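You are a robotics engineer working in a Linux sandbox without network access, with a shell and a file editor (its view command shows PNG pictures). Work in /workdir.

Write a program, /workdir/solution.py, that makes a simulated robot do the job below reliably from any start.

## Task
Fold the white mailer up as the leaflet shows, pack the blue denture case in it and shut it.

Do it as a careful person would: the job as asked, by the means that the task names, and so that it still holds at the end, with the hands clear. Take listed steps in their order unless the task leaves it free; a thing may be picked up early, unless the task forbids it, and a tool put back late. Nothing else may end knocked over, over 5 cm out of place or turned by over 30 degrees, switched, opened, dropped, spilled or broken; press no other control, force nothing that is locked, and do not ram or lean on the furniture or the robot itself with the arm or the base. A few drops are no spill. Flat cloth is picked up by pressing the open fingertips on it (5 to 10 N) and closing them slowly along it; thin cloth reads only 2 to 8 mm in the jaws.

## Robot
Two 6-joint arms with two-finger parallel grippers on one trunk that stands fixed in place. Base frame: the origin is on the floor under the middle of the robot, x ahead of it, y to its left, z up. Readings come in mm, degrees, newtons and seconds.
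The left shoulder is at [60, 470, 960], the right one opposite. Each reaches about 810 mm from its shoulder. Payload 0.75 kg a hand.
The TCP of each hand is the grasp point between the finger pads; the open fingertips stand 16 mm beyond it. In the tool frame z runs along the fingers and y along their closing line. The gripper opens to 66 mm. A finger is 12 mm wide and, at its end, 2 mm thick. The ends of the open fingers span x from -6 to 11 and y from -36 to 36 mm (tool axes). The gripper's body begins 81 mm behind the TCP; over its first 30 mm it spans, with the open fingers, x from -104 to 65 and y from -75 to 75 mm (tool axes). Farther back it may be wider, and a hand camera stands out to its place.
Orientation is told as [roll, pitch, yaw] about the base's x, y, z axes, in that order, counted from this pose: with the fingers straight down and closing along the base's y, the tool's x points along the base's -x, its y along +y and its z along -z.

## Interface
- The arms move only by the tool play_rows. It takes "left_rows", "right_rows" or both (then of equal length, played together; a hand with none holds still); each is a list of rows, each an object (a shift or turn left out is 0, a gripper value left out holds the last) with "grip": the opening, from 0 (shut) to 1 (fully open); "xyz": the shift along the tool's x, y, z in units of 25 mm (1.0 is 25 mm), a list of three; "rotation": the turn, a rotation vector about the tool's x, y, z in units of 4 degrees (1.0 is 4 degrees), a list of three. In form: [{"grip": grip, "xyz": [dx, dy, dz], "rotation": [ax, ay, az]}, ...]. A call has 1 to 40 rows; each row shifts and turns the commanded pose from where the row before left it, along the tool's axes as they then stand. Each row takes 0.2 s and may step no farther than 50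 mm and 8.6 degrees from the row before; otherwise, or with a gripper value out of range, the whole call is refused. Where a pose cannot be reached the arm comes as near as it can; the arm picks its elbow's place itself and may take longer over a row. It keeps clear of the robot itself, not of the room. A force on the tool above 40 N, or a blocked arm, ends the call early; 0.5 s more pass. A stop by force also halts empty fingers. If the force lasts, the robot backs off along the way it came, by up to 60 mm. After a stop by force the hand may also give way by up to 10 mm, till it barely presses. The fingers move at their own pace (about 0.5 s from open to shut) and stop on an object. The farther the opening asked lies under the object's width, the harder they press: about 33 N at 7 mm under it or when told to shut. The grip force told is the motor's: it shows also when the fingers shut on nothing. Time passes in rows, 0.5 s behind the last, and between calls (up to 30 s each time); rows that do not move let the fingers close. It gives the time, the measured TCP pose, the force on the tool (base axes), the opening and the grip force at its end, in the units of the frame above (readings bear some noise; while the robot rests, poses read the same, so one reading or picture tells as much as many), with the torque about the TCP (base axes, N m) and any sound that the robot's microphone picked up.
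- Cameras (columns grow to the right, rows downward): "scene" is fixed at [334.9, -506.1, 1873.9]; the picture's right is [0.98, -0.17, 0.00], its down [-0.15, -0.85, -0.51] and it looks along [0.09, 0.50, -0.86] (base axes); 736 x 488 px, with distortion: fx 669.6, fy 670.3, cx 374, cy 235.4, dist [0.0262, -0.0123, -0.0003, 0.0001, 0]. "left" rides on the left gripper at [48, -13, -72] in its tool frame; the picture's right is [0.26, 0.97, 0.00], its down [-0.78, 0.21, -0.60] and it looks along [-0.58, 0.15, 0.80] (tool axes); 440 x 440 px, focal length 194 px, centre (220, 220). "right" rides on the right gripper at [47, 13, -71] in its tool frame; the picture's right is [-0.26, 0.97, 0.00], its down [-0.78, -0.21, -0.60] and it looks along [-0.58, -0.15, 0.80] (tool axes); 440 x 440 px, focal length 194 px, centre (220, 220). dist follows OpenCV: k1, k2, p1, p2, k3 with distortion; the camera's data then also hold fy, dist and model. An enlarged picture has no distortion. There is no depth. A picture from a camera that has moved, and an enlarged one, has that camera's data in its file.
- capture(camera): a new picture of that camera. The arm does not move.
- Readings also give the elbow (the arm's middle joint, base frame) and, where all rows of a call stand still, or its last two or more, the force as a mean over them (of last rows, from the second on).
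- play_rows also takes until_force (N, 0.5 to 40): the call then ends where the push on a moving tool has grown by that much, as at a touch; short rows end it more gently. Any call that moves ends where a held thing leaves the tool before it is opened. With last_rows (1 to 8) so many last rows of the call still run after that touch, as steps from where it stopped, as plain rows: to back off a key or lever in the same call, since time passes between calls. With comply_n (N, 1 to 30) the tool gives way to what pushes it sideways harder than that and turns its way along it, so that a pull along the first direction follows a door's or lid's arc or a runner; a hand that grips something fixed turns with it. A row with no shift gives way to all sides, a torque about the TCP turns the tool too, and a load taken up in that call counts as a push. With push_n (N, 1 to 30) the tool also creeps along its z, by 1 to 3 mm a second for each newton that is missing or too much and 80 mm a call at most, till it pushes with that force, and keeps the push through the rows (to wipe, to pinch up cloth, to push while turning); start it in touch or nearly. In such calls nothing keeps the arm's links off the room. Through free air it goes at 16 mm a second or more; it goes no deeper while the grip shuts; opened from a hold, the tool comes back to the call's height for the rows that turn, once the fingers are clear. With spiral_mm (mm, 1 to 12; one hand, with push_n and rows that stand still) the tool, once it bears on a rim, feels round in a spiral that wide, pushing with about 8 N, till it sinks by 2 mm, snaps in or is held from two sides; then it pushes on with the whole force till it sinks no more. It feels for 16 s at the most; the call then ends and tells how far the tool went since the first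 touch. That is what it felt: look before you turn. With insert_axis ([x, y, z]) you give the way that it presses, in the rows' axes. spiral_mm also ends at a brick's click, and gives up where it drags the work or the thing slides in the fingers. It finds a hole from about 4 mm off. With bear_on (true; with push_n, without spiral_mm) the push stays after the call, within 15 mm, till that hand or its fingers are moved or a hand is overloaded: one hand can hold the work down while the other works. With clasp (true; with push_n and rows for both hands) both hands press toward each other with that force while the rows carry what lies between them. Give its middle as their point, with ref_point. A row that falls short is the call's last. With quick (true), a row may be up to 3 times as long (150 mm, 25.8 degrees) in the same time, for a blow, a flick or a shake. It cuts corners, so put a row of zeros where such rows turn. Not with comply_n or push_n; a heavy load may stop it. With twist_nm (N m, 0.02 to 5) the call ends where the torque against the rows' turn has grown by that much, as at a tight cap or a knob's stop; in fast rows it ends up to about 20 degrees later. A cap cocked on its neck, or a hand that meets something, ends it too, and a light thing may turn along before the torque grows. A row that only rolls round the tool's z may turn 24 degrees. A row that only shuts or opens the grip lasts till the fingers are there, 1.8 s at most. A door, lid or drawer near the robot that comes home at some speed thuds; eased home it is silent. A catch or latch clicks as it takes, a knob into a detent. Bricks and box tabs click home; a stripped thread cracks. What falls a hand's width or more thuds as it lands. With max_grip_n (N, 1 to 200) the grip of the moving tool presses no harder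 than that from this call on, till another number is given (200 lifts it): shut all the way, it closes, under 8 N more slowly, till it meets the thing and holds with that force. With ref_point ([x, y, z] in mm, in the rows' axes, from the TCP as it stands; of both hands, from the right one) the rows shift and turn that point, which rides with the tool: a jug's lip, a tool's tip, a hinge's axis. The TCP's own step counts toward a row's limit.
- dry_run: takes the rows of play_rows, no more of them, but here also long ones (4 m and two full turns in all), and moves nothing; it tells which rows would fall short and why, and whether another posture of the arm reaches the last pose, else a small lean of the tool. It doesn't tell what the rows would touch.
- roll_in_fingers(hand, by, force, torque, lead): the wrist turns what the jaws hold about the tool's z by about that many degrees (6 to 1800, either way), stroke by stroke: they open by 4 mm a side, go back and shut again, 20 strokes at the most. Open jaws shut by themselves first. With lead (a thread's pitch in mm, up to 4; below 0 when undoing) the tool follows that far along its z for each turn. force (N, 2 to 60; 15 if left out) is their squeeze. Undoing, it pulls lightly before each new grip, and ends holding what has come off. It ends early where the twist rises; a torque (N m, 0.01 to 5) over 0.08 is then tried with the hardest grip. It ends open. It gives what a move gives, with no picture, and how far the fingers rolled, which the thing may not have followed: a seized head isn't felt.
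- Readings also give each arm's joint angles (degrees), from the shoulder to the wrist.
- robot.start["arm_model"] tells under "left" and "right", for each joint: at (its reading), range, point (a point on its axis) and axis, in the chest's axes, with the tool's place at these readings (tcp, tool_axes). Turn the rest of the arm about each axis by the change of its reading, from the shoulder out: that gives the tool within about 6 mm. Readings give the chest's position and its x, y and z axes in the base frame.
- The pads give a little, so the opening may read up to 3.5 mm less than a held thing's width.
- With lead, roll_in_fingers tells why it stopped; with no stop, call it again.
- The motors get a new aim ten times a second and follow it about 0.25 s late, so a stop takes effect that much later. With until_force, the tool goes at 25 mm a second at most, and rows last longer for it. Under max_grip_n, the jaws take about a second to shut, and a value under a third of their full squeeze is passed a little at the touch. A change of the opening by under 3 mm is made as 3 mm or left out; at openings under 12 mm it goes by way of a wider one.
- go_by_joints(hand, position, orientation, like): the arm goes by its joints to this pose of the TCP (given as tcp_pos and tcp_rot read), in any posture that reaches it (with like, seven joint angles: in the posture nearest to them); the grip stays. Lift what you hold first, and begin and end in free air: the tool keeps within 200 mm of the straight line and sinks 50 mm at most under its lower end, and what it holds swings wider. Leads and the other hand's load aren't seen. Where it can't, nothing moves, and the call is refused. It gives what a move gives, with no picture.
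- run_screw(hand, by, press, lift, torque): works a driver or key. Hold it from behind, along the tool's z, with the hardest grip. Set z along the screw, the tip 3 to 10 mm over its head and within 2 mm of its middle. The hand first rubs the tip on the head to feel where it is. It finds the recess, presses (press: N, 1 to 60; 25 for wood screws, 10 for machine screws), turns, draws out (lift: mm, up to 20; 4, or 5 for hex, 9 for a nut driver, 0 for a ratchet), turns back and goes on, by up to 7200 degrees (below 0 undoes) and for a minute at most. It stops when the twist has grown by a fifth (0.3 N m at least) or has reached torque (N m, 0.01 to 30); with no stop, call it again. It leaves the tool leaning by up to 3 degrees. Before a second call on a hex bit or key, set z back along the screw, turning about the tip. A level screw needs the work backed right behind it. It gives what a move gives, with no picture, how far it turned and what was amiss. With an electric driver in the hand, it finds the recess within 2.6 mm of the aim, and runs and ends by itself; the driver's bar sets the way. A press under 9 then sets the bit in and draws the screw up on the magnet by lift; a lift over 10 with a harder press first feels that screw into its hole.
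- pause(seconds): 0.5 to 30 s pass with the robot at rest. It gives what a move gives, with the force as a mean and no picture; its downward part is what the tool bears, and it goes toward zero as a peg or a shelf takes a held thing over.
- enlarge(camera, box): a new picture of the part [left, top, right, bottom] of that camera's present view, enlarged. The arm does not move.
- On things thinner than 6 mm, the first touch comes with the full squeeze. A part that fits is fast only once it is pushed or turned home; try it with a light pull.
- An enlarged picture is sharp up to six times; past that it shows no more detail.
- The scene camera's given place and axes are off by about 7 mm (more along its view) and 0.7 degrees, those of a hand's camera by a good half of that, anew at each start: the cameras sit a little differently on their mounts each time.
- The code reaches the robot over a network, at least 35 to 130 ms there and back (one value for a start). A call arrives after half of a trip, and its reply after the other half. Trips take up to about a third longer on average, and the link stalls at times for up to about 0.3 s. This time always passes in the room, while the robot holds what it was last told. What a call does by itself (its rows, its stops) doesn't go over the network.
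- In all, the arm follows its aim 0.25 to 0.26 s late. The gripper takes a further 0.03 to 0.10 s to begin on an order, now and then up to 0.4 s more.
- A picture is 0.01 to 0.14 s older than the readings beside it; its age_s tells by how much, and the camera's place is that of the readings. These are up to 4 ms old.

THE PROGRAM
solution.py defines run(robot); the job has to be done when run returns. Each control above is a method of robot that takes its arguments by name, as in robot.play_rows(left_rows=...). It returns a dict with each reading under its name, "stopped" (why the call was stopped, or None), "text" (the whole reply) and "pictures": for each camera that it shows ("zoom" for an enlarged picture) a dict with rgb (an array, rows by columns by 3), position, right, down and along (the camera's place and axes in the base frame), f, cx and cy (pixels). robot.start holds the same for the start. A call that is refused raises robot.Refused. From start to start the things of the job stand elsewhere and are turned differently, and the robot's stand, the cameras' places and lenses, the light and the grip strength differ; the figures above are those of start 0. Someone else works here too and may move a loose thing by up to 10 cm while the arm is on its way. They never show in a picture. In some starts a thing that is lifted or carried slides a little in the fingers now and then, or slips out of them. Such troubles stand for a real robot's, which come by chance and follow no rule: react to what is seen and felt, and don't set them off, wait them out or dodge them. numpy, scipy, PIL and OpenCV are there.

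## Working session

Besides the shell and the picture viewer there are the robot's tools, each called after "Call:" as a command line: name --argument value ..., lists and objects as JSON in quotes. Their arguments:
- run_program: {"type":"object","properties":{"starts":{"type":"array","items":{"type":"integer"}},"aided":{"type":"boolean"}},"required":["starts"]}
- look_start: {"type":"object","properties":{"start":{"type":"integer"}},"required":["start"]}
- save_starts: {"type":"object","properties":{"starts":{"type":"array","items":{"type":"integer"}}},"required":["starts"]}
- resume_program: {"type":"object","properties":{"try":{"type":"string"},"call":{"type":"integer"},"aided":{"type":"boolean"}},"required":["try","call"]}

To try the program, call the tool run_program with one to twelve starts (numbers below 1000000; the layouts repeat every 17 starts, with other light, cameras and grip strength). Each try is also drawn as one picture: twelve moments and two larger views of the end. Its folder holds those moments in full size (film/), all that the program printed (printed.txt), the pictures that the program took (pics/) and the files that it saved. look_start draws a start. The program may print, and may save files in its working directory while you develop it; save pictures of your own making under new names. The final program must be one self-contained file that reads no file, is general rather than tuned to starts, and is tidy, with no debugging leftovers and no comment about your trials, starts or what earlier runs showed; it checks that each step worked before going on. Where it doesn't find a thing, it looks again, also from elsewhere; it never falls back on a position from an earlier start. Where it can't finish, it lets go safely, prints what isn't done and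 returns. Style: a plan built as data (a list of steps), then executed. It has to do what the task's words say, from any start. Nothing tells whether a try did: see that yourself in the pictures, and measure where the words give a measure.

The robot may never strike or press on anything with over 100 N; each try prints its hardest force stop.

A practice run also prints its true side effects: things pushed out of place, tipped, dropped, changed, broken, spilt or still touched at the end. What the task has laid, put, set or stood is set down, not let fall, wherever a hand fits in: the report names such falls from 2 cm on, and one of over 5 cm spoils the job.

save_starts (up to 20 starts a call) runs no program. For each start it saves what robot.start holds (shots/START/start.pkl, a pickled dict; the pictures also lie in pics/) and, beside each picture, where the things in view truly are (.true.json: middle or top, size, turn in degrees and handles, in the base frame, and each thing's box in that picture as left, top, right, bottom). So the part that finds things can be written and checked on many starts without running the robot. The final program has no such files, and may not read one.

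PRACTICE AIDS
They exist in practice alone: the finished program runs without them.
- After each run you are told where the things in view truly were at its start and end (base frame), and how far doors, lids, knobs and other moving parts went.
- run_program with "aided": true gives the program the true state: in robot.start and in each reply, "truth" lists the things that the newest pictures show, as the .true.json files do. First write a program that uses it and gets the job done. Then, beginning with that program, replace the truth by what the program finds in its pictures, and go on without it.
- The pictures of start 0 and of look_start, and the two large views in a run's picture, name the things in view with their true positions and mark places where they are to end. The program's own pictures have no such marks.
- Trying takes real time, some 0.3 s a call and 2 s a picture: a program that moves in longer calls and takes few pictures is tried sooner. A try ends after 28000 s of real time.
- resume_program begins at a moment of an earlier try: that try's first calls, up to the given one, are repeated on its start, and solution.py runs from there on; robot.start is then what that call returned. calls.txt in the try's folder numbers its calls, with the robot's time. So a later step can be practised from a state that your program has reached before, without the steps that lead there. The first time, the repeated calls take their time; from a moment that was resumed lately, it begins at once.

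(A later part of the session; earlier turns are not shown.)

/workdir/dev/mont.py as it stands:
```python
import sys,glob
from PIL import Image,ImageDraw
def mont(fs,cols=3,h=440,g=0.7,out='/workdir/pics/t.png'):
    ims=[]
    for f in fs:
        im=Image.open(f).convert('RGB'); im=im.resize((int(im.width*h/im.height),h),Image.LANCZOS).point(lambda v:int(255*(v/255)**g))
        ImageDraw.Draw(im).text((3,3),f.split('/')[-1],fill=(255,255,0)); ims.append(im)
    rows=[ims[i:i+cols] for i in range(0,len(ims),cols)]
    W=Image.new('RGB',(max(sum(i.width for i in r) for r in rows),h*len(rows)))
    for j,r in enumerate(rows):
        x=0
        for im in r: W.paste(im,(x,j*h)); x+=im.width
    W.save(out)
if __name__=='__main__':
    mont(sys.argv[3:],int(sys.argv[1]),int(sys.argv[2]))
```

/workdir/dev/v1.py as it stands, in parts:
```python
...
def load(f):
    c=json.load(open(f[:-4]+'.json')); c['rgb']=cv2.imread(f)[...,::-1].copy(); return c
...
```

View /workdir/pics/t1019.png

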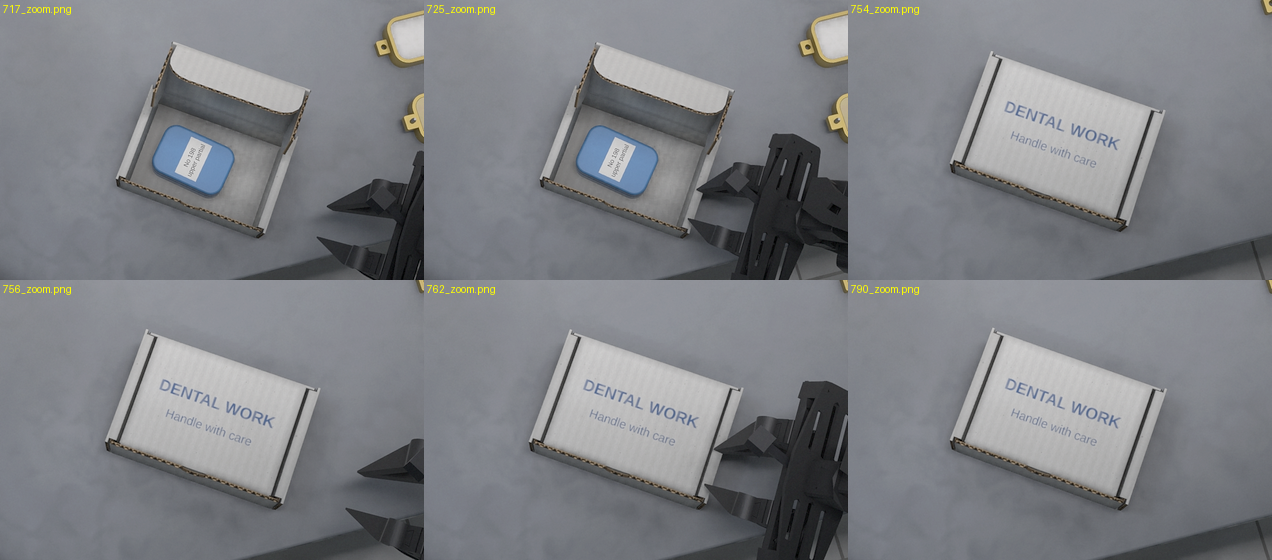

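```bash
cd /workdir && ls runs/075_start1007/pics/*.png | sort -t/ -k4 -n | sed -n 30,48p; python3 dev/mont.py 4 250 $(ls runs/075_start1007/pics/0[6-9]*.png | tail -16) ; cat src/e_ashape.py
```

```text
runs/075_start1007/pics/069_scene.png
runs/075_start1007/pics/070_zoom.png
runs/075_start1007/pics/071_scene.png
runs/075_start1007/pics/072_zoom.png
runs/075_start1007/pics/073_scene.png
runs/075_start1007/pics/074_zoom.png
runs/075_start1007/pics/076_right.png
runs/075_start1007/pics/082_zoom.png
runs/075_start1007/pics/084_zoom.png
runs/075_start1007/pics/091_zoom.png
runs/075_start1007/pics/092_scene.png
runs/075_start1007/pics/093_zoom.png
runs/075_start1007/pics/095_right.png
runs/075_start1007/pics/105_zoom.png
runs/075_start1007/pics/106_scene.png
runs/075_start1007/pics/107_zoom.png
runs/075_start1007/pics/109_zoom.png
runs/075_start1007/pics/120_zoom.png
runs/075_start1007/pics/132_zoom.png


# ---------------------------------------------------------------- the mailer in any state of folding

NAMES = list(PANELS)
PARENT = np.array([NAMES.index(panel[0] or "floor") for panel in PANELS.values()])


def edge_table():
    """Points on the cut edges, and on both faces of each crease: panel, point, outward normal, and face (0 if cut)."""
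    panel, points, normals, cut = OUTLINE
    pivots, aways = (np.array([p[k] for p in PANELS.values()], float)[panel] for k in (1, 2))
    hinge = ~cut & (panel > 0) & (np.abs(((points - pivots) * aways).sum(1)) < 0.1)
    rows = [np.c_[panel, points, normals, np.full(len(panel), face)][chosen]
            for face, chosen in ((0, cut), (1, hinge), (-1, hinge))]
    return np.vstack(rows)


def panel_map():
    """For each square millimetre of the flat blank, the panel that it belongs to."""
    cells = np.stack(np.meshgrid(np.arange(-200, 201.0), np.arange(-110, 261.0), indexing="ij"), -1)
    owner = np.full(cells.shape[:2], -1)
    for k, panel in enumerate(PANELS.values()):
        owner[inside_outline(panel[3], cells.reshape(-1, 2) + 0.01).reshape(owner.shape)] = k
    return owner


EDGES, PANEL_MAP = edge_table(), panel_map()
LOCKED = (89.5, 94.0, 85.0)
SIDE_CURLS = [LOCKED] + [(outer, *curl) for outer in range(0, 90, 6)
                         for curl in ((3, 3), (20, 8), (45, 10), (45, 35), (45, 62), (60, 72))]


def side_creases(hand):
    return [f"{hand} {part}" for part in ("outer", "top", "inner")]


def is_locked(angles, hand):
    outer, top, inner = (angles[name] for name in side_creases(hand))
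    return outer > 80 and top + inner > 160


def with_locks(angles):
    """A rolled side wall fixes its own creases, those of its ears and of the walls that they hang on."""
    held = {}
    for hand in HANDS:
        if is_locked(angles, hand):
            held.update(zip(side_creases(hand), LOCKED))
            held.update(dict.fromkeys(("front", "back", f"{hand} front ear", f"{hand} back ear"), 89.2))
    return {**angles, **held}, held


def moved_by(crease):
    """The numbers of the panels that swing about a crease."""
    return [NAMES.index(crease)] + [k for name in CREASES if PANELS[name][0] == crease for k in moved_by(name)]


def frames_of(box, angles):
    return box @ np.array(list(panel_frames(angles).values()))


def hidden_by_panels(frames, points, eye):
    """For each panel and each point, whether the panel stands between the point and the eye."""
    local = (points - frames[:, None, :3, 3]) @ frames[:, :3, :3]
    ray = (eye - frames[:, None, :3, 3]) @ frames[:, :3, :3] - local
    share = (CARD / 2 - local[..., 2]) / (ray[..., 2] + 1e-9)
    cells = np.clip(local[..., :2] + share[..., None] * ray[..., :2] + (200.5, 110.5), 0, (400, 370)).astype(int)
    return (share > 0.001) & (PANEL_MAP[cells[..., 0], cells[..., 1]] == np.arange(len(frames))[:, None])


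class Outlook:
    """The edges of the mailer that a camera would see, were it to stand so."""

    def __init__(self, view, box, angles, edges=EDGES):
        frames, eye = frames_of(box, angles), view.frame[:3, 3]
        panel, face = edges[:, 0].astype(int), edges[:, 5]
        eyes = ((eye - frames[:, None, :3, 3]) @ frames[:, :3, :3])[:, 0]
        facing, bend = np.sign(eyes[:, 2] - CARD / 2), np.array([angles.get(name, 0.0) for name in NAMES])[panel]
        side = np.where(face == 0, facing[panel], face)
        half = np.radians(bend / 2) * np.abs(face)
        flat = np.c_[edges[:, 1:3] - (side * np.sin(half) * CARD / 2)[:, None] * edges[:, 3:5],
                     CARD / 2 * (1 + side * np.cos(half))]
        self.panel, self.flat = panel, flat
        points = self.points(frames)
        hidden = hidden_by_panels(frames, points, eye)
        hidden[panel, np.arange(len(panel))] = False
        hidden[np.where(face == 0, panel, PARENT[panel]), np.arange(len(panel))] = False
        seen = ~hidden.any(0) & ((face == 0) | (np.abs(bend) > 25) & ((facing[panel] == face) | (facing[PARENT[panel]] == face)))
        self.panel, self.flat, self.cut, points = panel[seen], flat[seen], face[seen] == 0, points[seen]
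        axes, normal = frames[self.panel, :3, :3], edges[seen, 3:5]
        outward, through = (axes[..., :2] @ normal[..., None])[..., 0], -CARD * side[seen, None] * axes[..., 2]
        striped = self.cut & (((eye - points) * outward).sum(1) > 0)
        along = np.cross(axes[..., 2], outward)
        self.pixels, self.normals = edge_normals(view, points, along, outward + striped[:, None] * through)
        self.stripe = striped * ((view.pixels(points + through) - self.pixels) * self.normals).sum(1)
        broadside = np.linalg.norm(np.cross(along, eye - points), axis=1) / np.linalg.norm(eye - points, axis=1)
        self.weight = broadside * np.where(self.cut, 1.0, 0.5)

    def points(self, frames):
        return (frames[self.panel, :3, :3] @ self.flat[..., None])[..., 0] + frames[self.panel, :3, 3]


class Likeness:
    """How well a picture bears out one state of the mailer or another."""

    def __init__(self, view):
        self.view = view
        self.scale = view.focal[0] / (400.0 if view.on_hand else 1300.0)  # pixels to the millimetre
        rgb = cv2.GaussianBlur(view.rgb, (0, 0), 0.7)
        white = np.percentile(view.grey, 95)
        light = np.log(rgb + 0.1 * white)
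        self.layers = np.dstack([light[..., 2], light[..., 0], cv2.GaussianBlur(light[..., 0] - light[..., 2], (0, 0), 1.0)])
        size = int(5 * self.scale) * 2 + 1
        disc = cv2.getStructuringElement(cv2.MORPH_ELLIPSE, (size, size))
        dark = (view.grey < 0.27 * white).astype(np.uint8)
        dark = cv2.morphologyEx(cv2.morphologyEx(dark, cv2.MORPH_OPEN, disc), cv2.MORPH_CLOSE, disc, iterations=2)
        self.clear = 1.0 - cv2.dilate(dark, np.ones((3, 3), np.uint8)).astype(np.float32)

    def strengths(self, outlook, offsets):
        """How plainly an edge shows at each of some offsets from each of the outlook's points, and their weights."""
        def across(shift):
            return sample(self.layers, outlook.pixels[:, None] + (offsets + shift)[..., None] * outlook.normals[:, None])

        step, middle = across(-1.0) - across(1.0), outlook.stripe[:, None] / 2
        striped = outlook.stripe[:, None] > 1.2
        brown = across(middle)[..., 2] - (across(-2.5)[..., 2] + across(2 * middle + 2.5)[..., 2]) / 2
        plain = np.where(outlook.cut[:, None], np.maximum(step[..., 1], -0.6 * step[..., 1]), np.abs(step[..., 1])) / 0.08
        strength = np.where(striped, 0.5 * np.clip(step[..., 0] / 0.2, 0, 3) + 0.6 * np.clip(brown / 0.06, 0, 2), plain)
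        inside = outlook.pixels - 2 * outlook.normals
        return strength, outlook.weight * self.view.shows(outlook.pixels) * sample(self.clear, inside), striped[:, 0]

    def score(self, box, angles, slack=1.0, edges=EDGES):
        """The length of edge that shows where it should, less what is missing; and the whole length in view."""
        offsets = np.arange(-2 * slack, 2 * slack + 0.1, 1.0)
        strength, weight, striped = self.strengths(Outlook(self.view, box, angles, edges), offsets)
        found = (np.minimum(strength, 1.0) * np.exp(-0.5 * (offsets / (1.5 * slack)) ** 2)).max(1)
        weight = weight * (1 + striped)
        return weight @ (found - 0.4), weight.sum()

    def refine(self, box, angles, reaches):
        """Fits the mailer's place and creases to the edges near by."""
        def state(x):
            return slid(box, x[:3]), {name: angles[name] + change for name, change in zip(CREASES, x[3:])}

        angles, held = with_locks(angles)
        spread = np.r_[4.0, 4.0, 2.0, [0.3 if name in held else 3.0 for name in CREASES]]
        x = np.zeros(len(spread))
        for reach in reaches:
            outlook, offsets = Outlook(self.view, *state(x)), np.arange(-reach - 1, reach + 1.01, 0.5)
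            strength, weight, _ = self.strengths(outlook, offsets)
            shift, height = nearest_peak(strength, offsets, 1.0, reach)
            goal = (outlook.pixels * outlook.normals).sum(1) + shift
            x, _ = fit_lines(lambda p: (self.view.pixels(outlook.points(frames_of(*state(p)))) * outlook.normals).sum(1) - goal,
                             x, spread, weight * np.clip(height, 0, 1) * (height > 0.3), max(0.7, reach / 4))
        return state(x)

    def places(self, box, angles, far, turned, step):
        """The likeliest places of the mailer within some distance and turn, by the run of the picture's lines."""
        down, right = np.gradient(cv2.GaussianBlur(self.layers[..., 0], (0, 0), 1.2))
        lines = (right + 1j * down) ** 2 / (right ** 2 + down ** 2 + 0.0004) * self.clear
        lines = cv2.GaussianBlur(np.dstack([lines.real, lines.imag]).astype(np.float32), (0, 0), 0.5 * step * self.scale)
        shifts = np.stack(np.meshgrid(*[np.arange(-far, far + 0.1, step)] * 2), -1).reshape(-1, 2)
        found = []
        for yaw in np.arange(-turned, turned + 0.1, 0.6 * step):
            at = slid(box, (0, 0, yaw))
            outlook = Outlook(self.view, at, angles, EDGES[::4])
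            points, run = outlook.points(frames_of(at, angles)), (outlook.normals @ (1, 1j)) ** 2
            moves = np.array([self.view.pixels(points + way) - outlook.pixels for way in box[:3, :2].T])
            seen = sample(lines, outlook.pixels + np.tensordot(shifts, moves, 1))
            score = (seen[..., 0] * run.real + seen[..., 1] * run.imag) @ outlook.weight
            found += [(score[k], *shifts[k], yaw) for k in np.argsort(-score)[:12]]
        chosen = []
        for _, *x in sorted(found, reverse=True):
            if all(np.abs(np.subtract(x, other)).max() > 1.5 * step for other in chosen):
                chosen.append(x)
        return [slid(box, x) for x in chosen[:4]]

    def scan(self, box, angles, name, wide):
        """The likeliest angle of one crease, or the likeliest curl of a whole side wall."""
        step = {"back": 1.5, "lid": 1.5}.get(name, 3.0)
        changes = np.arange(-30.0, 125.0, step) - angles[name] if wide else np.arange(-5, 6) * step
        options = [{name: angles[name] + change} for change in changes]
        if wide and name.endswith("outer"):
            creases = [NAMES[k] for k in moved_by(name)]
            options = [dict(zip(creases, curl)) for curl in SIDE_CURLS + [[angles[crease] for crease in creases]]]
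        edges = EDGES[np.isin(EDGES[:, 0], moved_by(name))][::2]
        return {**angles, **max(options, key=lambda option: self.score(box, {**angles, **option}, 1.5, edges)[0]
                                - (0.02 if wide else 0.2) * abs(option[name] - angles[name]))}

    def polish(self, box, angles, creases=()):
        """Searches near by, one thing at a time, and some creases over their whole range; gives the score too."""
        for _ in range(2):
            for name in dict.fromkeys((*creases, "front", "back", "lid")):
                if name.endswith("outer") or name not in with_locks(angles)[1]:
                    angles = self.scan(box, angles, name, name in creases)
            for way in np.diag([1.0, 1.0, 0.4]):
                box = max((slid(box, far * way) for far in np.arange(-5.0, 5.1, 1.0)),
                          key=lambda at: self.score(at, angles, 1.0, EDGES[::2])[0])
            box, angles = self.refine(box, angles, (2, 2))
        return (*self.score(box, angles), box, angles)

    def fit(self, box, angles, creases, far=12.0, turned=6.0, step=2.5):
        """The state that fits best, and a measure of how much of it shows."""
        fits = [self.refine(at, angles, (4, 2)) for at in self.places(box, angles, far, turned, step)]
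        fits = sorted(fits, key=lambda fit: -self.score(*fit)[0])[:2]
        fits = [(*self.polish(*fit, wide), wide) for fit in fits for wide in {(), tuple(creases)}]
        score, length, box, angles, _ = max(fits, key=lambda fit: fit[0] - 6 * bool(fit[4]))
        return box, angles, score / (length + 60)
```

View /workdir/pics/t.png

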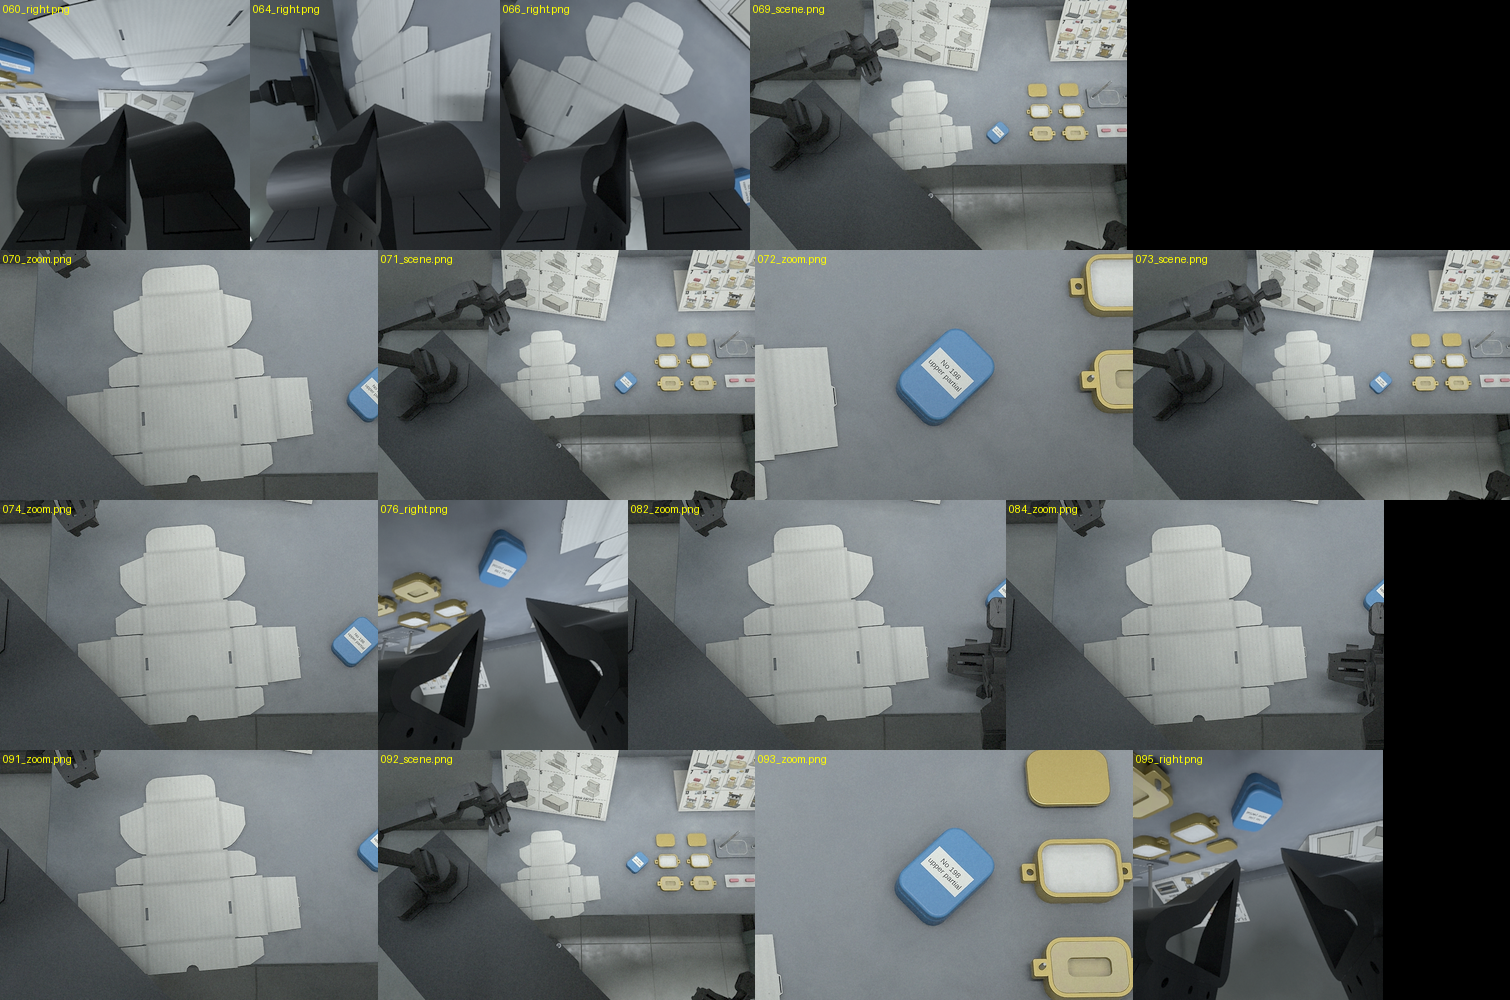

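```bash
cd /workdir && python3 - <<'P'
import glob,pickle,numpy as np
for d in sorted(glob.glob('runs/0[5-7]*')):
    try: L=pickle.load(open(d+'/log.pkl','rb'))
    except Exception as e: continue
    for l in L['looks']:
        if l['true'] and l['got'] and l['true'][1].get('lid',0)>60:
            t,g=l['true'][1],l['got'][1]
            print(d[5:],l['n'],'true',round(t['lid'],1),round(t['tuck'],1),'got',round(g['lid'],1),round(g['tuck'],1),round(l['got'][2],2),l['creases'])
P
grep -n "def track" -B22 -A22 src/e_cal.py
```

```text
058_start0 678 true 91.3 88.2 got 93.1 95.9 0.41 ['lid', 'tuck', 'left wing', 'right wing']
060_start14 694 true 91.5 88.0 got 93.1 120.3 0.39 ['lid', 'tuck']
060_start3 652 true 91.4 88.1 got 87.8 92.7 0.43 ['lid', 'tuck']
060_start8 709 true 91.5 88.0 got 87.7 88.9 0.41 ['lid', 'tuck']
061_start0 730 true 91.4 88.1 got 94.5 88.9 0.43 ['lid', 'tuck']
061_start2 775 true 75.1 100.6 got 79.9 99.1 0.41 ['lid', 'tuck']
061_start2 777 true 75.1 100.6 got 79.6 98.0 0.42 []
061_start2 784 true 75.0 100.7 got 80.0 95.3 0.4 []
061_start2 790 true 74.6 100.9 got 79.4 95.3 0.42 []
061_start2 792 true 74.6 100.9 got 78.2 94.8 0.4 []
061_start2 800 true 74.4 101.0 got 79.2 94.2 0.4 []
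061_start2 806 true 74.0 101.1 got 78.5 94.6 0.42 []
061_start2 808 true 74.0 101.1 got 78.5 96.3 0.41 []
061_start2 816 true 73.9 101.1 got 78.6 96.3 0.4 []
061_start2 822 true 73.6 101.3 got 76.3 97.0 0.41 []
061_start4 651 true 91.3 88.2 got 91.9 88.0 0.41 ['lid', 'tuck']
061_start9 761 true 91.3 88.2 got 93.2 90.3 0.42 ['lid', 'tuck']
062_start18 784 true 91.2 88.3 got 92.2 88.6 0.43 ['lid', 'tuck']
062_start19 827 true 91.2 88.3 got 101.5 73.6 0.39 ['lid', 'tuck']
062_start22 797 true 91.5 88.0 got 92.6 87.7 0.42 ['lid', 'tuck']
062_start27 711 true 91.4 88.0 got 100.8 75.4 0.37 ['lid', 'tuck']
062_start29 702 true 91.4 88.1 got 94.3 89.8 0.42 ['lid', 'tuck']
062_start30 855 true 91.2 88.3 got 91.8 86.6 0.41 ['lid', 'tuck']
062_start33 769 true 91.2 88.3 got 94.6 90.6 0.4 ['lid', 'tuck']
063_start23 682 true 91.5 88.0 got 88.7 88.7 0.41 ['lid', 'tuck']
064_start24 679 true 91.4 88.1 got 91.2 90.0 0.4 ['lid', 'tuck']
066_start35 624 true 91.4 88.1 got 84.4 90.1 0.43 ['lid', 'tuck']
066_start35 626 true 91.4 88.1 got 77.4 90.6 0.41 []
066_start35 633 true 91.4 88.1 got 84.1 91.3 0.42 []
066_start35 652 true 91.4 88.1 got 86.1 81.9 0.44 ['lid', 'tuck']
066_start36 671 true 91.4 88.0 got 87.1 89.7 0.44 ['lid', 'tuck']
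066_start41 647 true 91.4 88.0 got 87.2 84.6 0.41 ['lid', 'tuck']
066_start45 659 true 91.5 88.0 got 90.6 89.5 0.44 ['lid', 'tuck']
067_start47 700 true 91.2 88.3 got 93.7 95.0 0.37 ['lid', 'tuck']
067_start50 676 true 91.4 88.0 got 91.6 86.9 0.39 ['lid', 'tuck']
067_start56 691 true 91.4 88.0 got 92.5 88.5 0.46 ['lid', 'tuck']
067_start57 665 true 91.5 88.0 got 88.5 89.7 0.42 ['lid', 'tuck']
067_start63 701 true 91.4 88.1 got 89.1 78.5 0.42 ['lid', 'tuck']
067_start66 697 true 91.4 88.1 got 95.0 95.4 0.4 ['lid', 'tuck']
068_start47 900 true 91.4 88.1 got 96.7 78.3 0.37 ['lid', 'tuck']
071_start1004 664 true 91.3 88.2 got 87.9 81.7 0.4 ['lid', 'tuck']
071_start1010 729 true 91.2 88.3 got 90.8 90.0 0.42 ['lid', 'tuck']
071_start1011 844 true 91.2 88.3 got 89.7 87.9 0.41 ['lid', 'tuck']
074_start1004 659 true 91.4 88.1 got 88.1 81.1 0.4 ['lid', 'tuck']
47-        self.lenses = {hand: View(start[hand]) for hand in HANDS}
48-        self.told_mounts = {hand: inverse(arm.tool) @ self.lenses[hand].told for hand, arm in rig.arms.items()}
49-        self.mounts = dict(self.told_mounts)
50-        self.lies, self.sights, self.scene_views = [], [], []
51-
52-    def overview(self):
53-        view = View(self.rig.robot.capture(camera="scene")["pictures"]["scene"])
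54-        view.frame = self.scene.frame
55-        return view
56-
57-    def close_up(self, points, margin=25.0):
58-        """An enlarged picture of the scene round some points."""
59-        scale = self.scene.focal[0] / np.linalg.norm(points.mean(0) - self.scene.frame[:3, 3])
60-        pixels, size = self.scene.pixels(points), self.scene.size
61-        low, high = pixels.min(0) - margin * scale, pixels.max(0) + margin * scale
62-        half = size / 2 * np.clip(((high - low) / size).max(), 1 / 6, 1.0)
63-        middle = np.clip((low + high) / 2, half, size - half)
64-        box = [int(v) for v in (*np.ceil(middle - half), *np.floor(middle + half))]
65-        view = View(self.rig.robot.enlarge(camera="scene", box=box)["pictures"]["zoom"])
66-        view.frame = self.relaid(view)
67-        return view
68-
69:    def track(self, box, angles, creases):
70-        """The mailer's place and creases as the scene camera shows them, and how much of it shows so.
71-        If it is not near by, it is sought farther off."""
72-        def near(at):
73-            likeness = Likeness(self.close_up(box_points(at, angles), 45.0))
74-            first = likeness.fit(at, angles, creases)
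75-            if first[2] > 0.4:
76-                return first
77-            return max(first, likeness.fit(*first[:2], ["back", "lid", *creases]), key=lambda f: f[2])
78-
79-        fit = near(box)
80-        if fit[2] < 0.36:
81-            wide = Likeness(self.close_up(box_points(box, angles), 140.0))
82-            fit = max(fit, near(wide.fit(box, angles, creases, 125.0, 45.0, 5.0)[0]), key=lambda f: f[2])
83-        return fit
84-
85-    def hand_view(self, hand):
86-        view = View(self.rig.robot.capture(camera=hand)["pictures"][hand])
87-        view.frame = self.rig.arms[hand].tool @ self.mounts[hand]
88-        return view
89-
90-    def hidden_share(self, hand, q, height):
91-        """How much of an arm stands between the scene camera and the middle of the bench."""
```

Call:
run_program --starts '[1020,1022,1023,1026,1029,1031,1034,2010,2018,2021]' --aided false

```text
start 1020: the program ran to its end; ended at 1133 s after 646 calls; force stops 0; side effects: none; picture: runs/076_start1020/film.png
truly, at the start (base frame, mm): white mailer middle [382.0, 44.0, 741.0], turned -44.0 degrees; blue denture case middle [635.0, -128.0, 754.0], turned -31.0 degrees; white mailer inside top [384.0, 47.0, 743.0], turned -44.0 degrees; white mailer left wall top middle [285.0, 138.0, 741.0], turned to -0.0 degrees (shut 90.0, open 0.0); white mailer left inner wall middle [264.0, 158.0, 741.0], turned to -0.0 degrees (shut 90.0, open 0.0); white mailer left back ear middle [365.0, 166.0, 741.0], turned to 0.0 degrees (shut 90.0, open 0.0); white mailer left outer wall middle [306.0, 117.0, 741.0], turned to -0.0 degrees (shut 90.0, open 0.0); white mailer left lid wing middle [428.0, 215.0, 741.0], turned to 0.0 degrees (shut 90.0, open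 0.0); white mailer right front ear middle [398.0, -79.0, 741.0], turned to -0.0 degrees (shut 90.0, open 0.0); white mailer left front ear middle [259.0, 57.0, 741.0], turned to -0.0 degrees (shut 90.0, open 0.0); white mailer back wall middle [436.0, 100.0, 741.0], turned to -0.0 degrees (shut 90.0, open 0.0); white mailer front wall middle [327.0, -12.0, 741.0], turned to 0.0 degrees (shut 90.0, open 0.0); white mailer lid middle [489.0, 154.0, 741.0], turned to -0.0 degrees (shut 90.0, open 0.0); white mailer right outer wall middle [457.0, -30.0, 741.0], turned to -0.0 degrees (shut 90.0, open 0.0); white mailer right wall top middle [478.0, -50.0, 741.0], turned to -0.0 degrees (shut 90.0, open 0.0); white mailer right inner wall middle [499.0, -71.0, 741.0], turned to -0.0 degrees (shut 90.0, open 0.0)
truly, at the end (base frame, mm): white mailer middle [391.0, 50.0, 741.0], turned -81.0 degrees; blue denture case middle [391.0, 59.0, 757.0], turned 4.0 degrees; white mailer inside top [395.0, 50.0, 743.0], turned -81.0 degrees; white mailer left wall top middle [379.0, 124.0, 794.0], turned to 94.1 degrees (shut 90.0, open 0.0); white mailer left outer wall middle [379.0, 127.0, 768.0], turned to 89.5 degrees (shut 90.0, open 0.0); white mailer left front ear middle [350.0, 119.0, 767.0], turned to 89.4 degrees (shut 90.0, open 0.0); white mailer left lid wing middle [381.0, 116.0, 773.0], turned to 89.9 degrees (shut 90.0, open 0.0); white mailer left inner wall middle [380.0, 120.0, 768.0], turned to 85.1 degrees (shut 90.0, open 0.0); white mailer lid middle [392.0, 50.0, 792.0], turned to 91.5 degrees (shut 90.0, open 0.0); leaflet middle [673.0, 336.0, 873.0], turned -55.0 degrees; white mailer front wall middle [340.0, 41.0, 768.0], turned to 89.3 degrees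 (shut 90.0, open 0.0); white mailer tuck flap middle [343.0, 42.0, 767.0], turned to 88.0 degrees (shut 90.0, open 0.0); white mailer back wall middle [442.0, 58.0, 768.0], turned to 91.1 degrees (shut 90.0, open 0.0); white mailer right wall top middle [403.0, -25.0, 794.0], turned to 94.0 degrees (shut 90.0, open 0.0); white mailer right front ear middle [374.0, -29.0, 767.0], turned to 89.6 degrees (shut 90.0, open 0.0); white mailer right outer wall middle [404.0, -28.0, 768.0], turned to 89.5 degrees (shut 90.0, open 0.0)
truly, parts that move: white mailer left wall top turns from 90 (shut) to 0 (open) degrees: -0 at the start, -0 to 94.8 on the way, 94.1 at the end; white mailer left inner wall turns from 90 (shut) to 0 (open) degrees: -0 at the start, -0 to 111 on the way, 85.1 at the end; white mailer left back ear turns from 90 (shut) to 0 (open) degrees: 0 at the start, -7.4 to 148.3 on the way, 89.4 at the end; white mailer left outer wall turns from 90 (shut) to 0 (open) degrees: -0 at the start, -0 to 90.7 on the way, 89.5 at the end; white mailer left lid wing turns from 90 (shut) to 0 (open) degrees: 0 at the start, 0 to 151.5 on the way, 89.9 at the end; white mailer right front ear turns from 90 (shut) to 0 (open) degrees: -0 at the start, -0.3 to 156.5 on the way, 89.6 at the end; white mailer left front ear turns from 90 (shut) to 0 (open) degrees: -0 at the start, -0.3 to 156.6 on the way, 89.4 at the end; white mailer back wall turns from 90 (shut) to 0 (open) degrees: -0 at the start, -0 to 139.7 on the way, 91.1 at the end
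pack the case: the case is not where it was
The mailer is folded, packed and shut.

start 1022: the program ran to its end; ended at 1200 s after 683 calls; force stops 0; side effects: none; picture: runs/076_start1022/film.png
truly, at the start (base frame, mm): white mailer middle [401.0, 189.0, 741.0], turned -73.0 degrees; blue denture case middle [567.0, 7.0, 754.0], turned 118.0 degrees; white mailer inside top [405.0, 191.0, 743.0], turned -73.0 degrees; white mailer right front ear middle [357.0, 74.0, 741.0], turned to -0.0 degrees (shut 90.0, open 0.0); white mailer right inner wall middle [450.0, 33.0, 741.0], turned to -0.0 degrees (shut 90.0, open 0.0); white mailer right wall top middle [442.0, 61.0, 741.0], turned to -0.0 degrees (shut 90.0, open 0.0); white mailer right outer wall middle [433.0, 89.0, 741.0], turned to -0.0 degrees (shut 90.0, open 0.0); white mailer left back ear middle [445.0, 305.0, 741.0], turned to 0.0 degrees (shut 90.0, open 0.0); white mailer left inner wall middle [352.0, 346.0, 741.0], turned to -0.0 degrees (shut 90.0, open 0.0); white mailer left wall top middle [361.0, 318.0, 741.0], turned to -0.0 degrees (shut 90.0, open 0.0); white mailer left outer wall middle [370.0, 290.0, 741.0], turned to -0.0 degrees (shut 90.0, open 0.0); white mailer left lid wing middle [523.0, 318.0, 741.0], turned to 0.0 degrees (shut 90.0, open 0.0); leaflet middle [677.0, 402.0, 873.0], turned -44.0 degrees; white mailer front wall middle [327.0, 166.0, 741.0], turned to 0.0 degrees (shut 90.0, open 0.0); white mailer back wall middle [476.0, 213.0, 741.0], turned to -0.0 degrees (shut 90.0, open 0.0); white mailer right back ear middle [503.0, 120.0, 741.0], turned to 0.0 degrees (shut 90.0, open 0.0)
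truly, at the end (base frame, mm): white mailer middle [395.0, 53.0, 741.0], turned -80.0 degrees; blue denture case middle [401.0, 53.0, 757.0], turned -172.0 degrees; white mailer left wall top middle [382.0, 127.0, 794.0], turned to 94.2 degrees (shut 90.0, open 0.0); white mailer left outer wall middle [381.0, 130.0, 768.0], turned to 89.5 degrees (shut 90.0, open 0.0); white mailer left lid wing middle [384.0, 119.0, 773.0], turned to 89.2 degrees (shut 90.0, open 0.0); white mailer left front ear middle [353.0, 121.0, 767.0], turned to 89.4 degrees (shut 90.0, open 0.0); white mailer left inner wall middle [382.0, 123.0, 768.0], turned to 85.0 degrees (shut 90.0, open 0.0); white mailer lid middle [396.0, 53.0, 792.0], turned to 91.5 degrees (shut 90.0, open 0.0); leaflet middle [677.0, 402.0, 873.0], turned -44.0 degrees; white mailer front wall middle [344.0, 43.0, 768.0], turned to 89.3 degrees (shut 90.0, open 0.0); white mailer tuck flap middle [347.0, 44.0, 767.0], turned to 88.0 degrees (shut 90.0, open 0.0); white mailer back wall middle [445.0, 62.0, 768.0], turned to 91.1 degrees (shut 90.0, open 0.0); white mailer right wall top middle [409.0, -21.0, 794.0], turned to 94.0 degrees (shut 90.0, open 0.0); white mailer right front ear middle [380.0, -27.0, 767.0], turned to 89.4 degrees (shut 90.0, open 0.0); white mailer right outer wall middle [409.0, -25.0, 768.0], turned to 89.5 degrees (shut 90.0, open 0.0); flask bottom middle [576.0, -146.0, 754.0], turned -45.0 degrees
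truly, parts that move: white mailer right front ear turns from 90 (shut) to 0 (open) degrees: -0 at the start, -2.8 to 153.3 on the way, 89.4 at the end; white mailer right inner wall turns from 90 (shut) to 0 (open) degrees: -0 at the start, -0 to 110.5 on the way, 85.2 at the end; white mailer right wall top turns from 90 (shut) to 0 (open) degrees: -0 at the start, -0.3 to 98.4 on the way, 94 at the end; white mailer right outer wall turns from 90 (shut) to 0 (open) degrees: -0 at the start, -0 to 90.5 on the way, 89.5 at the end; white mailer left back ear turns from 90 (shut) to 0 (open) degrees: 0 at the start, -6.8 to 147 on the way, 89.4 at the end; white mailer left inner wall turns from 90 (shut) to 0 (open) degrees: -0 at the start, -0 to 110.2 on the way, 85 at the end; white mailer left wall top turns from 90 (shut) to 0 (open) degrees: -0 at the start, -0 to 95.2 on the way, 94.2 at the end; white mailer left outer wall turns from 90 (shut) to 0 (open) degrees: -0 at the start, -0 to 90.7 on the way, 89.5 at the end
The mailer is folded, packed and shut.

start 1023: the program ran to its end; ended at 1215 s after 663 calls; force stops 0; side effects: none; picture: runs/076_start1023/film.png
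truly, at the start (base frame, mm): white mailer middle [413.0, 114.0, 741.0], turned -28.0 degrees; blue denture case middle [603.0, -99.0, 754.0], turned -124.0 degrees; white mailer inside top [415.0, 118.0, 743.0], turned -28.0 degrees; white mailer left back ear middle [363.0, 227.0, 741.0], turned to 0.0 degrees (shut 90.0, open 0.0); white mailer left outer wall middle [320.0, 163.0, 741.0], turned to -0.0 degrees (shut 90.0, open 0.0); white mailer left wall top middle [294.0, 177.0, 741.0], turned to -0.0 degrees (shut 90.0, open 0.0); white mailer back wall middle [450.0, 184.0, 741.0], turned to -0.0 degrees (shut 90.0, open 0.0); white mailer left inner wall middle [268.0, 191.0, 741.0], turned to -0.0 degrees (shut 90.0, open 0.0); white mailer left lid wing middle [409.0, 292.0, 741.0], turned to 0.0 degrees (shut 90.0, open 0.0); white mailer left front ear middle [292.0, 92.0, 741.0], turned to -0.0 degrees (shut 90.0, open 0.0); white mailer lid middle [485.0, 251.0, 741.0], turned to -0.0 degrees (shut 90.0, open 0.0); white mailer front wall middle [377.0, 46.0, 741.0], turned to 0.0 degrees (shut 90.0, open 0.0); white mailer right back ear middle [535.0, 137.0, 741.0], turned to 0.0 degrees (shut 90.0, open 0.0); white mailer right outer wall middle [506.0, 66.0, 741.0], turned to -0.0 degrees (shut 90.0, open 0.0); white mailer right lid wing middle [562.0, 212.0, 741.0], turned to 0.0 degrees (shut 90.0, open 0.0); white mailer tuck flap middle [519.0, 315.0, 741.0], turned to -0.0 degrees (shut 90.0, open 0.0)
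truly, at the end (base frame, mm): white mailer middle [392.0, 68.0, 741.0], turned -79.0 degrees; white mailer inside top [396.0, 69.0, 743.0], turned -79.0 degrees; white mailer left wall top middle [377.0, 142.0, 794.0], turned to 94.2 degrees (shut 90.0, open 0.0); white mailer left outer wall middle [376.0, 145.0, 768.0], turned to 89.5 degrees (shut 90.0, open 0.0); white mailer left front ear middle [348.0, 136.0, 767.0], turned to 89.4 degrees (shut 90.0, open 0.0); white mailer left lid wing middle [379.0, 134.0, 773.0], turned to 90.0 degrees (shut 90.0, open 0.0); white mailer left inner wall middle [378.0, 138.0, 768.0], turned to 85.0 degrees (shut 90.0, open 0.0); white mailer left back ear middle [405.0, 147.0, 766.0], turned to 89.4 degrees (shut 90.0, open 0.0); white mailer lid middle [392.0, 68.0, 792.0], turned to 91.3 degrees (shut 90.0, open 0.0); white mailer front wall middle [341.0, 58.0, 768.0], turned to 89.3 degrees (shut 90.0, open 0.0); white mailer tuck flap middle [344.0, 58.0, 767.0], turned to 88.2 degrees (shut 90.0, open 0.0); white mailer back wall middle [442.0, 78.0, 768.0], turned to 91.2 degrees (shut 90.0, open 0.0); leaflet middle [675.0, 400.0, 873.0], turned -40.0 degrees
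truly, parts that move: white mailer left back ear turns from 90 (shut) to 0 (open) degrees: 0 at the start, -7.2 to 148.9 on the way, 89.4 at the end; white mailer left outer wall turns from 90 (shut) to 0 (open) degrees: -0 at the start, -0 to 90.6 on the way, 89.5 at the end; white mailer left wall top turns from 90 (shut) to 0 (open) degrees: -0 at the start, -0 to 95 on the way, 94.2 at the end; white mailer back wall turns from 90 (shut) to 0 (open) degrees: -0 at the start, -0 to 139.7 on the way, 91.2 at the end; white mailer left inner wall turns from 90 (shut) to 0 (open) degrees: -0 at the start, -0 to 111.5 on the way, 85 at the end; white mailer left lid wing turns from 90 (shut) to 0 (open) degrees: 0 at the start, 0 to 151.8 on the way, 90 at the end; white mailer left front ear turns from 90 (shut) to 0 (open) degrees: -0 at the start, -9.6 to 156.8 on the way, 89.4 at the end; white mailer lid turns from 90 (shut) to 0 (open) degrees: -0 at the start, -22.3 to 91.3 on the way, 91.3 at the end
The mailer is folded, packed and shut.

start 1026: the program ran to its end; ended at 1334 s after 734 calls; force stops 0; side effects: none; picture: runs/076_start1026/film.png
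truly, at the start (base frame, mm): white mailer middle [379.0, 151.0, 741.0], turned -38.0 degrees; blue denture case middle [551.0, 9.0, 754.0], turned 140.0 degrees; white mailer inside top [381.0, 154.0, 743.0], turned -38.0 degrees; white mailer left lid wing middle [406.0, 326.0, 741.0], turned to 0.0 degrees (shut 90.0, open 0.0); white mailer left back ear middle [349.0, 271.0, 741.0], turned to 0.0 degrees (shut 90.0, open 0.0); white mailer lid middle [473.0, 273.0, 741.0], turned to -0.0 degrees (shut 90.0, open 0.0); white mailer back wall middle [427.0, 213.0, 741.0], turned to -0.0 degrees (shut 90.0, open 0.0); white mailer tuck flap middle [518.0, 330.0, 741.0], turned to -0.0 degrees (shut 90.0, open 0.0); white mailer left outer wall middle [296.0, 215.0, 741.0], turned to -0.0 degrees (shut 90.0, open 0.0); white mailer left wall top middle [272.0, 233.0, 741.0], turned to -0.0 degrees (shut 90.0, open 0.0); white mailer left inner wall middle [249.0, 251.0, 741.0], turned to -0.0 degrees (shut 90.0, open 0.0); white mailer right lid wing middle [542.0, 221.0, 741.0], turned to 0.0 degrees (shut 90.0, open 0.0); white mailer right back ear middle [502.0, 152.0, 741.0], turned to 0.0 degrees (shut 90.0, open 0.0); white mailer left front ear middle [255.0, 150.0, 741.0], turned to -0.0 degrees (shut 90.0, open 0.0); white mailer front wall middle [331.0, 89.0, 741.0], turned to 0.0 degrees (shut 90.0, open 0.0); white mailer right outer wall middle [462.0, 86.0, 741.0], turned to -0.0 degrees (shut 90.0, open 0.0)
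truly, at the end (base frame, mm): white mailer middle [392.0, 63.0, 741.0], turned -80.0 degrees; white mailer left wall top middle [379.0, 137.0, 794.0], turned to 94.1 degrees (shut 90.0, open 0.0); white mailer left outer wall middle [378.0, 141.0, 768.0], turned to 89.5 degrees (shut 90.0, open 0.0); white mailer left lid wing middle [381.0, 130.0, 773.0], turned to 89.6 degrees (shut 90.0, open 0.0); white mailer left inner wall middle [380.0, 134.0, 768.0], turned to 85.1 degrees (shut 90.0, open 0.0); white mailer left front ear middle [350.0, 132.0, 767.0], turned to 89.4 degrees (shut 90.0, open 0.0); leaflet middle [707.0, 339.0, 873.0], turned -60.0 degrees; white mailer right wall top middle [406.0, -11.0, 794.0], turned to 93.9 degrees (shut 90.0, open 0.0); white mailer right front ear middle [377.0, -16.0, 767.0], turned to 89.5 degrees (shut 90.0, open 0.0)
truly, parts that move: white mailer left lid wing turns from 90 (shut) to 0 (open) degrees: 0 at the start, 0 to 150.9 on the way, 89.6 at the end; white mailer left back ear turns from 90 (shut) to 0 (open) degrees: 0 at the start, -7.6 to 148.9 on the way, 89.4 at the end; white mailer lid turns from 90 (shut) to 0 (open) degrees: -0 at the start, -23.4 to 91.5 on the way, 91.5 at the end; white mailer back wall turns from 90 (shut) to 0 (open) degrees: -0 at the start, -0 to 139.8 on the way, 91.1 at the end; white mailer tuck flap turns from 90 (shut) to 0 (open) degrees: -0 at the start, -0.6 to 123.6 on the way, 88 at the end; white mailer left outer wall turns from 90 (shut) to 0 (open) degrees: -0 at the start, -0 to 90.6 on the way, 89.5 at the end; white mailer left wall top turns from 90 (shut) to 0 (open) degrees: -0 at the start, -0 to 95.1 on the way, 94.1 at the end; white mailer left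 inner wall turns from 90 (shut) to 0 (open) degrees: -0 at the start, -0 to 110.9 on the way, 85.1 at the end
The mailer is folded, packed and shut.

start 1029: the program ran to its end; ended at 1170 s after 630 calls; force stops 0; side effects: none; picture: runs/076_start1029/film.png
truly, at the start (base frame, mm): white mailer middle [399.0, 25.0, 741.0], turned -34.0 degrees; blue denture case middle [655.0, -99.0, 754.0], turned 109.0 degrees; white mailer inside top [402.0, 28.0, 743.0], turned -34.0 degrees; white mailer left back ear middle [362.0, 143.0, 741.0], turned to 0.0 degrees (shut 90.0, open 0.0); white mailer left wall top middle [288.0, 101.0, 741.0], turned to -0.0 degrees (shut 90.0, open 0.0); white mailer left inner wall middle [264.0, 118.0, 741.0], turned to -0.0 degrees (shut 90.0, open 0.0); white mailer left outer wall middle [313.0, 84.0, 741.0], turned to -0.0 degrees (shut 90.0, open 0.0); white mailer left lid wing middle [416.0, 202.0, 741.0], turned to 0.0 degrees (shut 90.0, open 0.0); white mailer back wall middle [444.0, 90.0, 741.0], turned to -0.0 degrees (shut 90.0, open 0.0); white mailer left front ear middle [276.0, 17.0, 741.0], turned to -0.0 degrees (shut 90.0, open 0.0); white mailer lid middle [487.0, 152.0, 741.0], turned to -0.0 degrees (shut 90.0, open 0.0); white mailer front wall middle [355.0, -39.0, 741.0], turned to 0.0 degrees (shut 90.0, open 0.0); white mailer tuck flap middle [528.0, 212.0, 741.0], turned to -0.0 degrees (shut 90.0, open 0.0); white mailer right back ear middle [523.0, 33.0, 741.0], turned to 0.0 degrees (shut 90.0, open 0.0); white mailer right lid wing middle [558.0, 104.0, 741.0], turned to 0.0 degrees (shut 90.0, open 0.0); white mailer right outer wall middle [486.0, -34.0,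 741.0], turned to -0.0 degrees (shut 90.0, open 0.0)
truly, at the end (base frame, mm): white mailer middle [389.0, 54.0, 741.0], turned -79.0 degrees; blue denture case middle [388.0, 65.0, 757.0], turned -176.0 degrees; white mailer inside top [393.0, 55.0, 743.0], turned -79.0 degrees; white mailer left wall top middle [375.0, 128.0, 794.0], turned to 94.1 degrees (shut 90.0, open 0.0); white mailer left outer wall middle [374.0, 131.0, 768.0], turned to 89.5 degrees (shut 90.0, open 0.0); white mailer left lid wing middle [377.0, 121.0, 773.0], turned to 89.0 degrees (shut 90.0, open 0.0); white mailer left front ear middle [346.0, 123.0, 767.0], turned to 89.4 degrees (shut 90.0, open 0.0); white mailer left inner wall middle [375.0, 124.0, 768.0], turned to 85.1 degrees (shut 90.0, open 0.0); white mailer lid middle [389.0, 54.0, 792.0], turned to 91.3 degrees (shut 90.0, open 0.0); white mailer front wall middle [338.0, 45.0, 768.0], turned to 89.2 degrees (shut 90.0, open 0.0); white mailer tuck flap middle [341.0, 45.0, 767.0], turned to 88.2 degrees (shut 90.0, open 0.0); white mailer back wall middle [439.0, 64.0, 768.0], turned to 91.2 degrees (shut 90.0, open 0.0); leaflet middle [687.0, 320.0, 873.0], turned -55.0 degrees
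truly, parts that move: white mailer left back ear turns from 90 (shut) to 0 (open) degrees: 0 at the start, -6.8 to 150.4 on the way, 89.4 at the end; white mailer left wall top turns from 90 (shut) to 0 (open) degrees: -0 at the start, -0 to 95 on the way, 94.1 at the end; white mailer left inner wall turns from 90 (shut) to 0 (open) degrees: -0 at the start, -0 to 111.1 on the way, 85.1 at the end; white mailer left outer wall turns from 90 (shut) to 0 (open) degrees: -0 at the start, -0 to 90.6 on the way, 89.5 at the end; white mailer left lid wing turns from 90 (shut) to 0 (open) degrees: 0 at the start, 0 to 150.2 on the way, 89 at the end; white mailer back wall turns from 90 (shut) to 0 (open) degrees: -0 at the start, -0 to 139.5 on the way, 91.2 at the end; white mailer left front ear turns from 90 (shut) to 0 (open) degrees: -0 at the start, -3.9 to 154.6 on the way, 89.4 at the end; white mailer lid turns from 90 (shut) to 0 (open) degrees: -0 at the start, -21.7 to 91.3 on the way, 91.3 at the end
The mailer is folded, packed and shut.

start 1031: the program ran to its end; ended at 1211 s after 670 calls; force stops 0; side effects: none; picture: runs/076_start1031/film.png
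truly, at the start (base frame, mm): white mailer middle [406.0, 127.0, 741.0], turned -64.0 degrees; blue denture case middle [633.0, 64.0, 754.0], turned 108.0 degrees; white mailer inside top [409.0, 129.0, 743.0], turned -64.0 degrees; white mailer right front ear middle [379.0, 6.0, 741.0], turned to -0.0 degrees (shut 90.0, open 0.0); white mailer left lid wing middle [508.0, 272.0, 741.0], turned to 0.0 degrees (shut 90.0, open 0.0); leaflet middle [697.0, 324.0, 873.0], turned -54.0 degrees; white mailer left back ear middle [432.0, 248.0, 741.0], turned to 0.0 degrees (shut 90.0, open 0.0); white mailer right inner wall middle [477.0, -20.0, 741.0], turned to -0.0 degrees (shut 90.0, open 0.0); white mailer right wall top middle [464.0, 6.0, 741.0], turned to -0.0 degrees (shut 90.0, open 0.0); white mailer right outer wall middle [451.0, 33.0, 741.0], turned to -0.0 degrees (shut 90.0, open 0.0); white mailer left inner wall middle [334.0, 275.0, 741.0], turned to -0.0 degrees (shut 90.0, open 0.0); white mailer left wall top middle [347.0, 249.0, 741.0], turned to -0.0 degrees (shut 90.0, open 0.0); white mailer front wall middle [336.0, 93.0, 741.0], turned to 0.0 degrees (shut 90.0, open 0.0); white mailer left outer wall middle [360.0, 222.0, 741.0], turned to -0.0 degrees (shut 90.0, open 0.0); white mailer lid middle [545.0, 194.0, 741.0], turned to -0.0 degrees (shut 90.0, open 0.0); white mailer tuck flap middle [610.0, 226.0, 741.0], turned to -0.0 degrees (shut 90.0, open 0.0)
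truly, at the end (base frame, mm): white mailer middle [383.0, 54.0, 741.0], turned -79.0 degrees; white mailer inside top [387.0, 55.0, 743.0], turned -79.0 degrees; white mailer left wall top middle [369.0, 128.0, 794.0], turned to 94.2 degrees (shut 90.0, open 0.0); white mailer left outer wall middle [368.0, 131.0, 768.0], turned to 89.5 degrees (shut 90.0, open 0.0); white mailer left lid wing middle [371.0, 120.0, 773.0], turned to 90.0 degrees (shut 90.0, open 0.0); white mailer left front ear middle [340.0, 122.0, 767.0], turned to 89.4 degrees (shut 90.0, open 0.0); white mailer left inner wall middle [369.0, 124.0, 768.0], turned to 85.0 degrees (shut 90.0, open 0.0); white mailer left back ear middle [397.0, 133.0, 766.0], turned to 89.4 degrees (shut 90.0, open 0.0); white mailer lid middle [384.0, 54.0, 792.0], turned to 91.3 degrees (shut 90.0, open 0.0); white mailer front wall middle [332.0, 44.0, 768.0], turned to 89.2 degrees (shut 90.0, open 0.0); white mailer tuck flap middle [335.0, 45.0, 767.0], turned to 88.2 degrees (shut 90.0, open 0.0); white mailer back wall middle [433.0, 64.0, 768.0], turned to 91.2 degrees (shut 90.0, open 0.0); white mailer right wall top middle [397.0, -20.0, 794.0], turned to 94.0 degrees (shut 90.0, open 0.0); white mailer right front ear middle [368.0, -25.0, 767.0], turned to 89.5 degrees (shut 90.0, open 0.0); leaflet middle [697.0, 324.0, 873.0], turned -54.0 degrees; white mailer right outer wall middle [398.0, -23.0, 768.0], turned to 89.5 degrees (shut 90.0, open 0.0)
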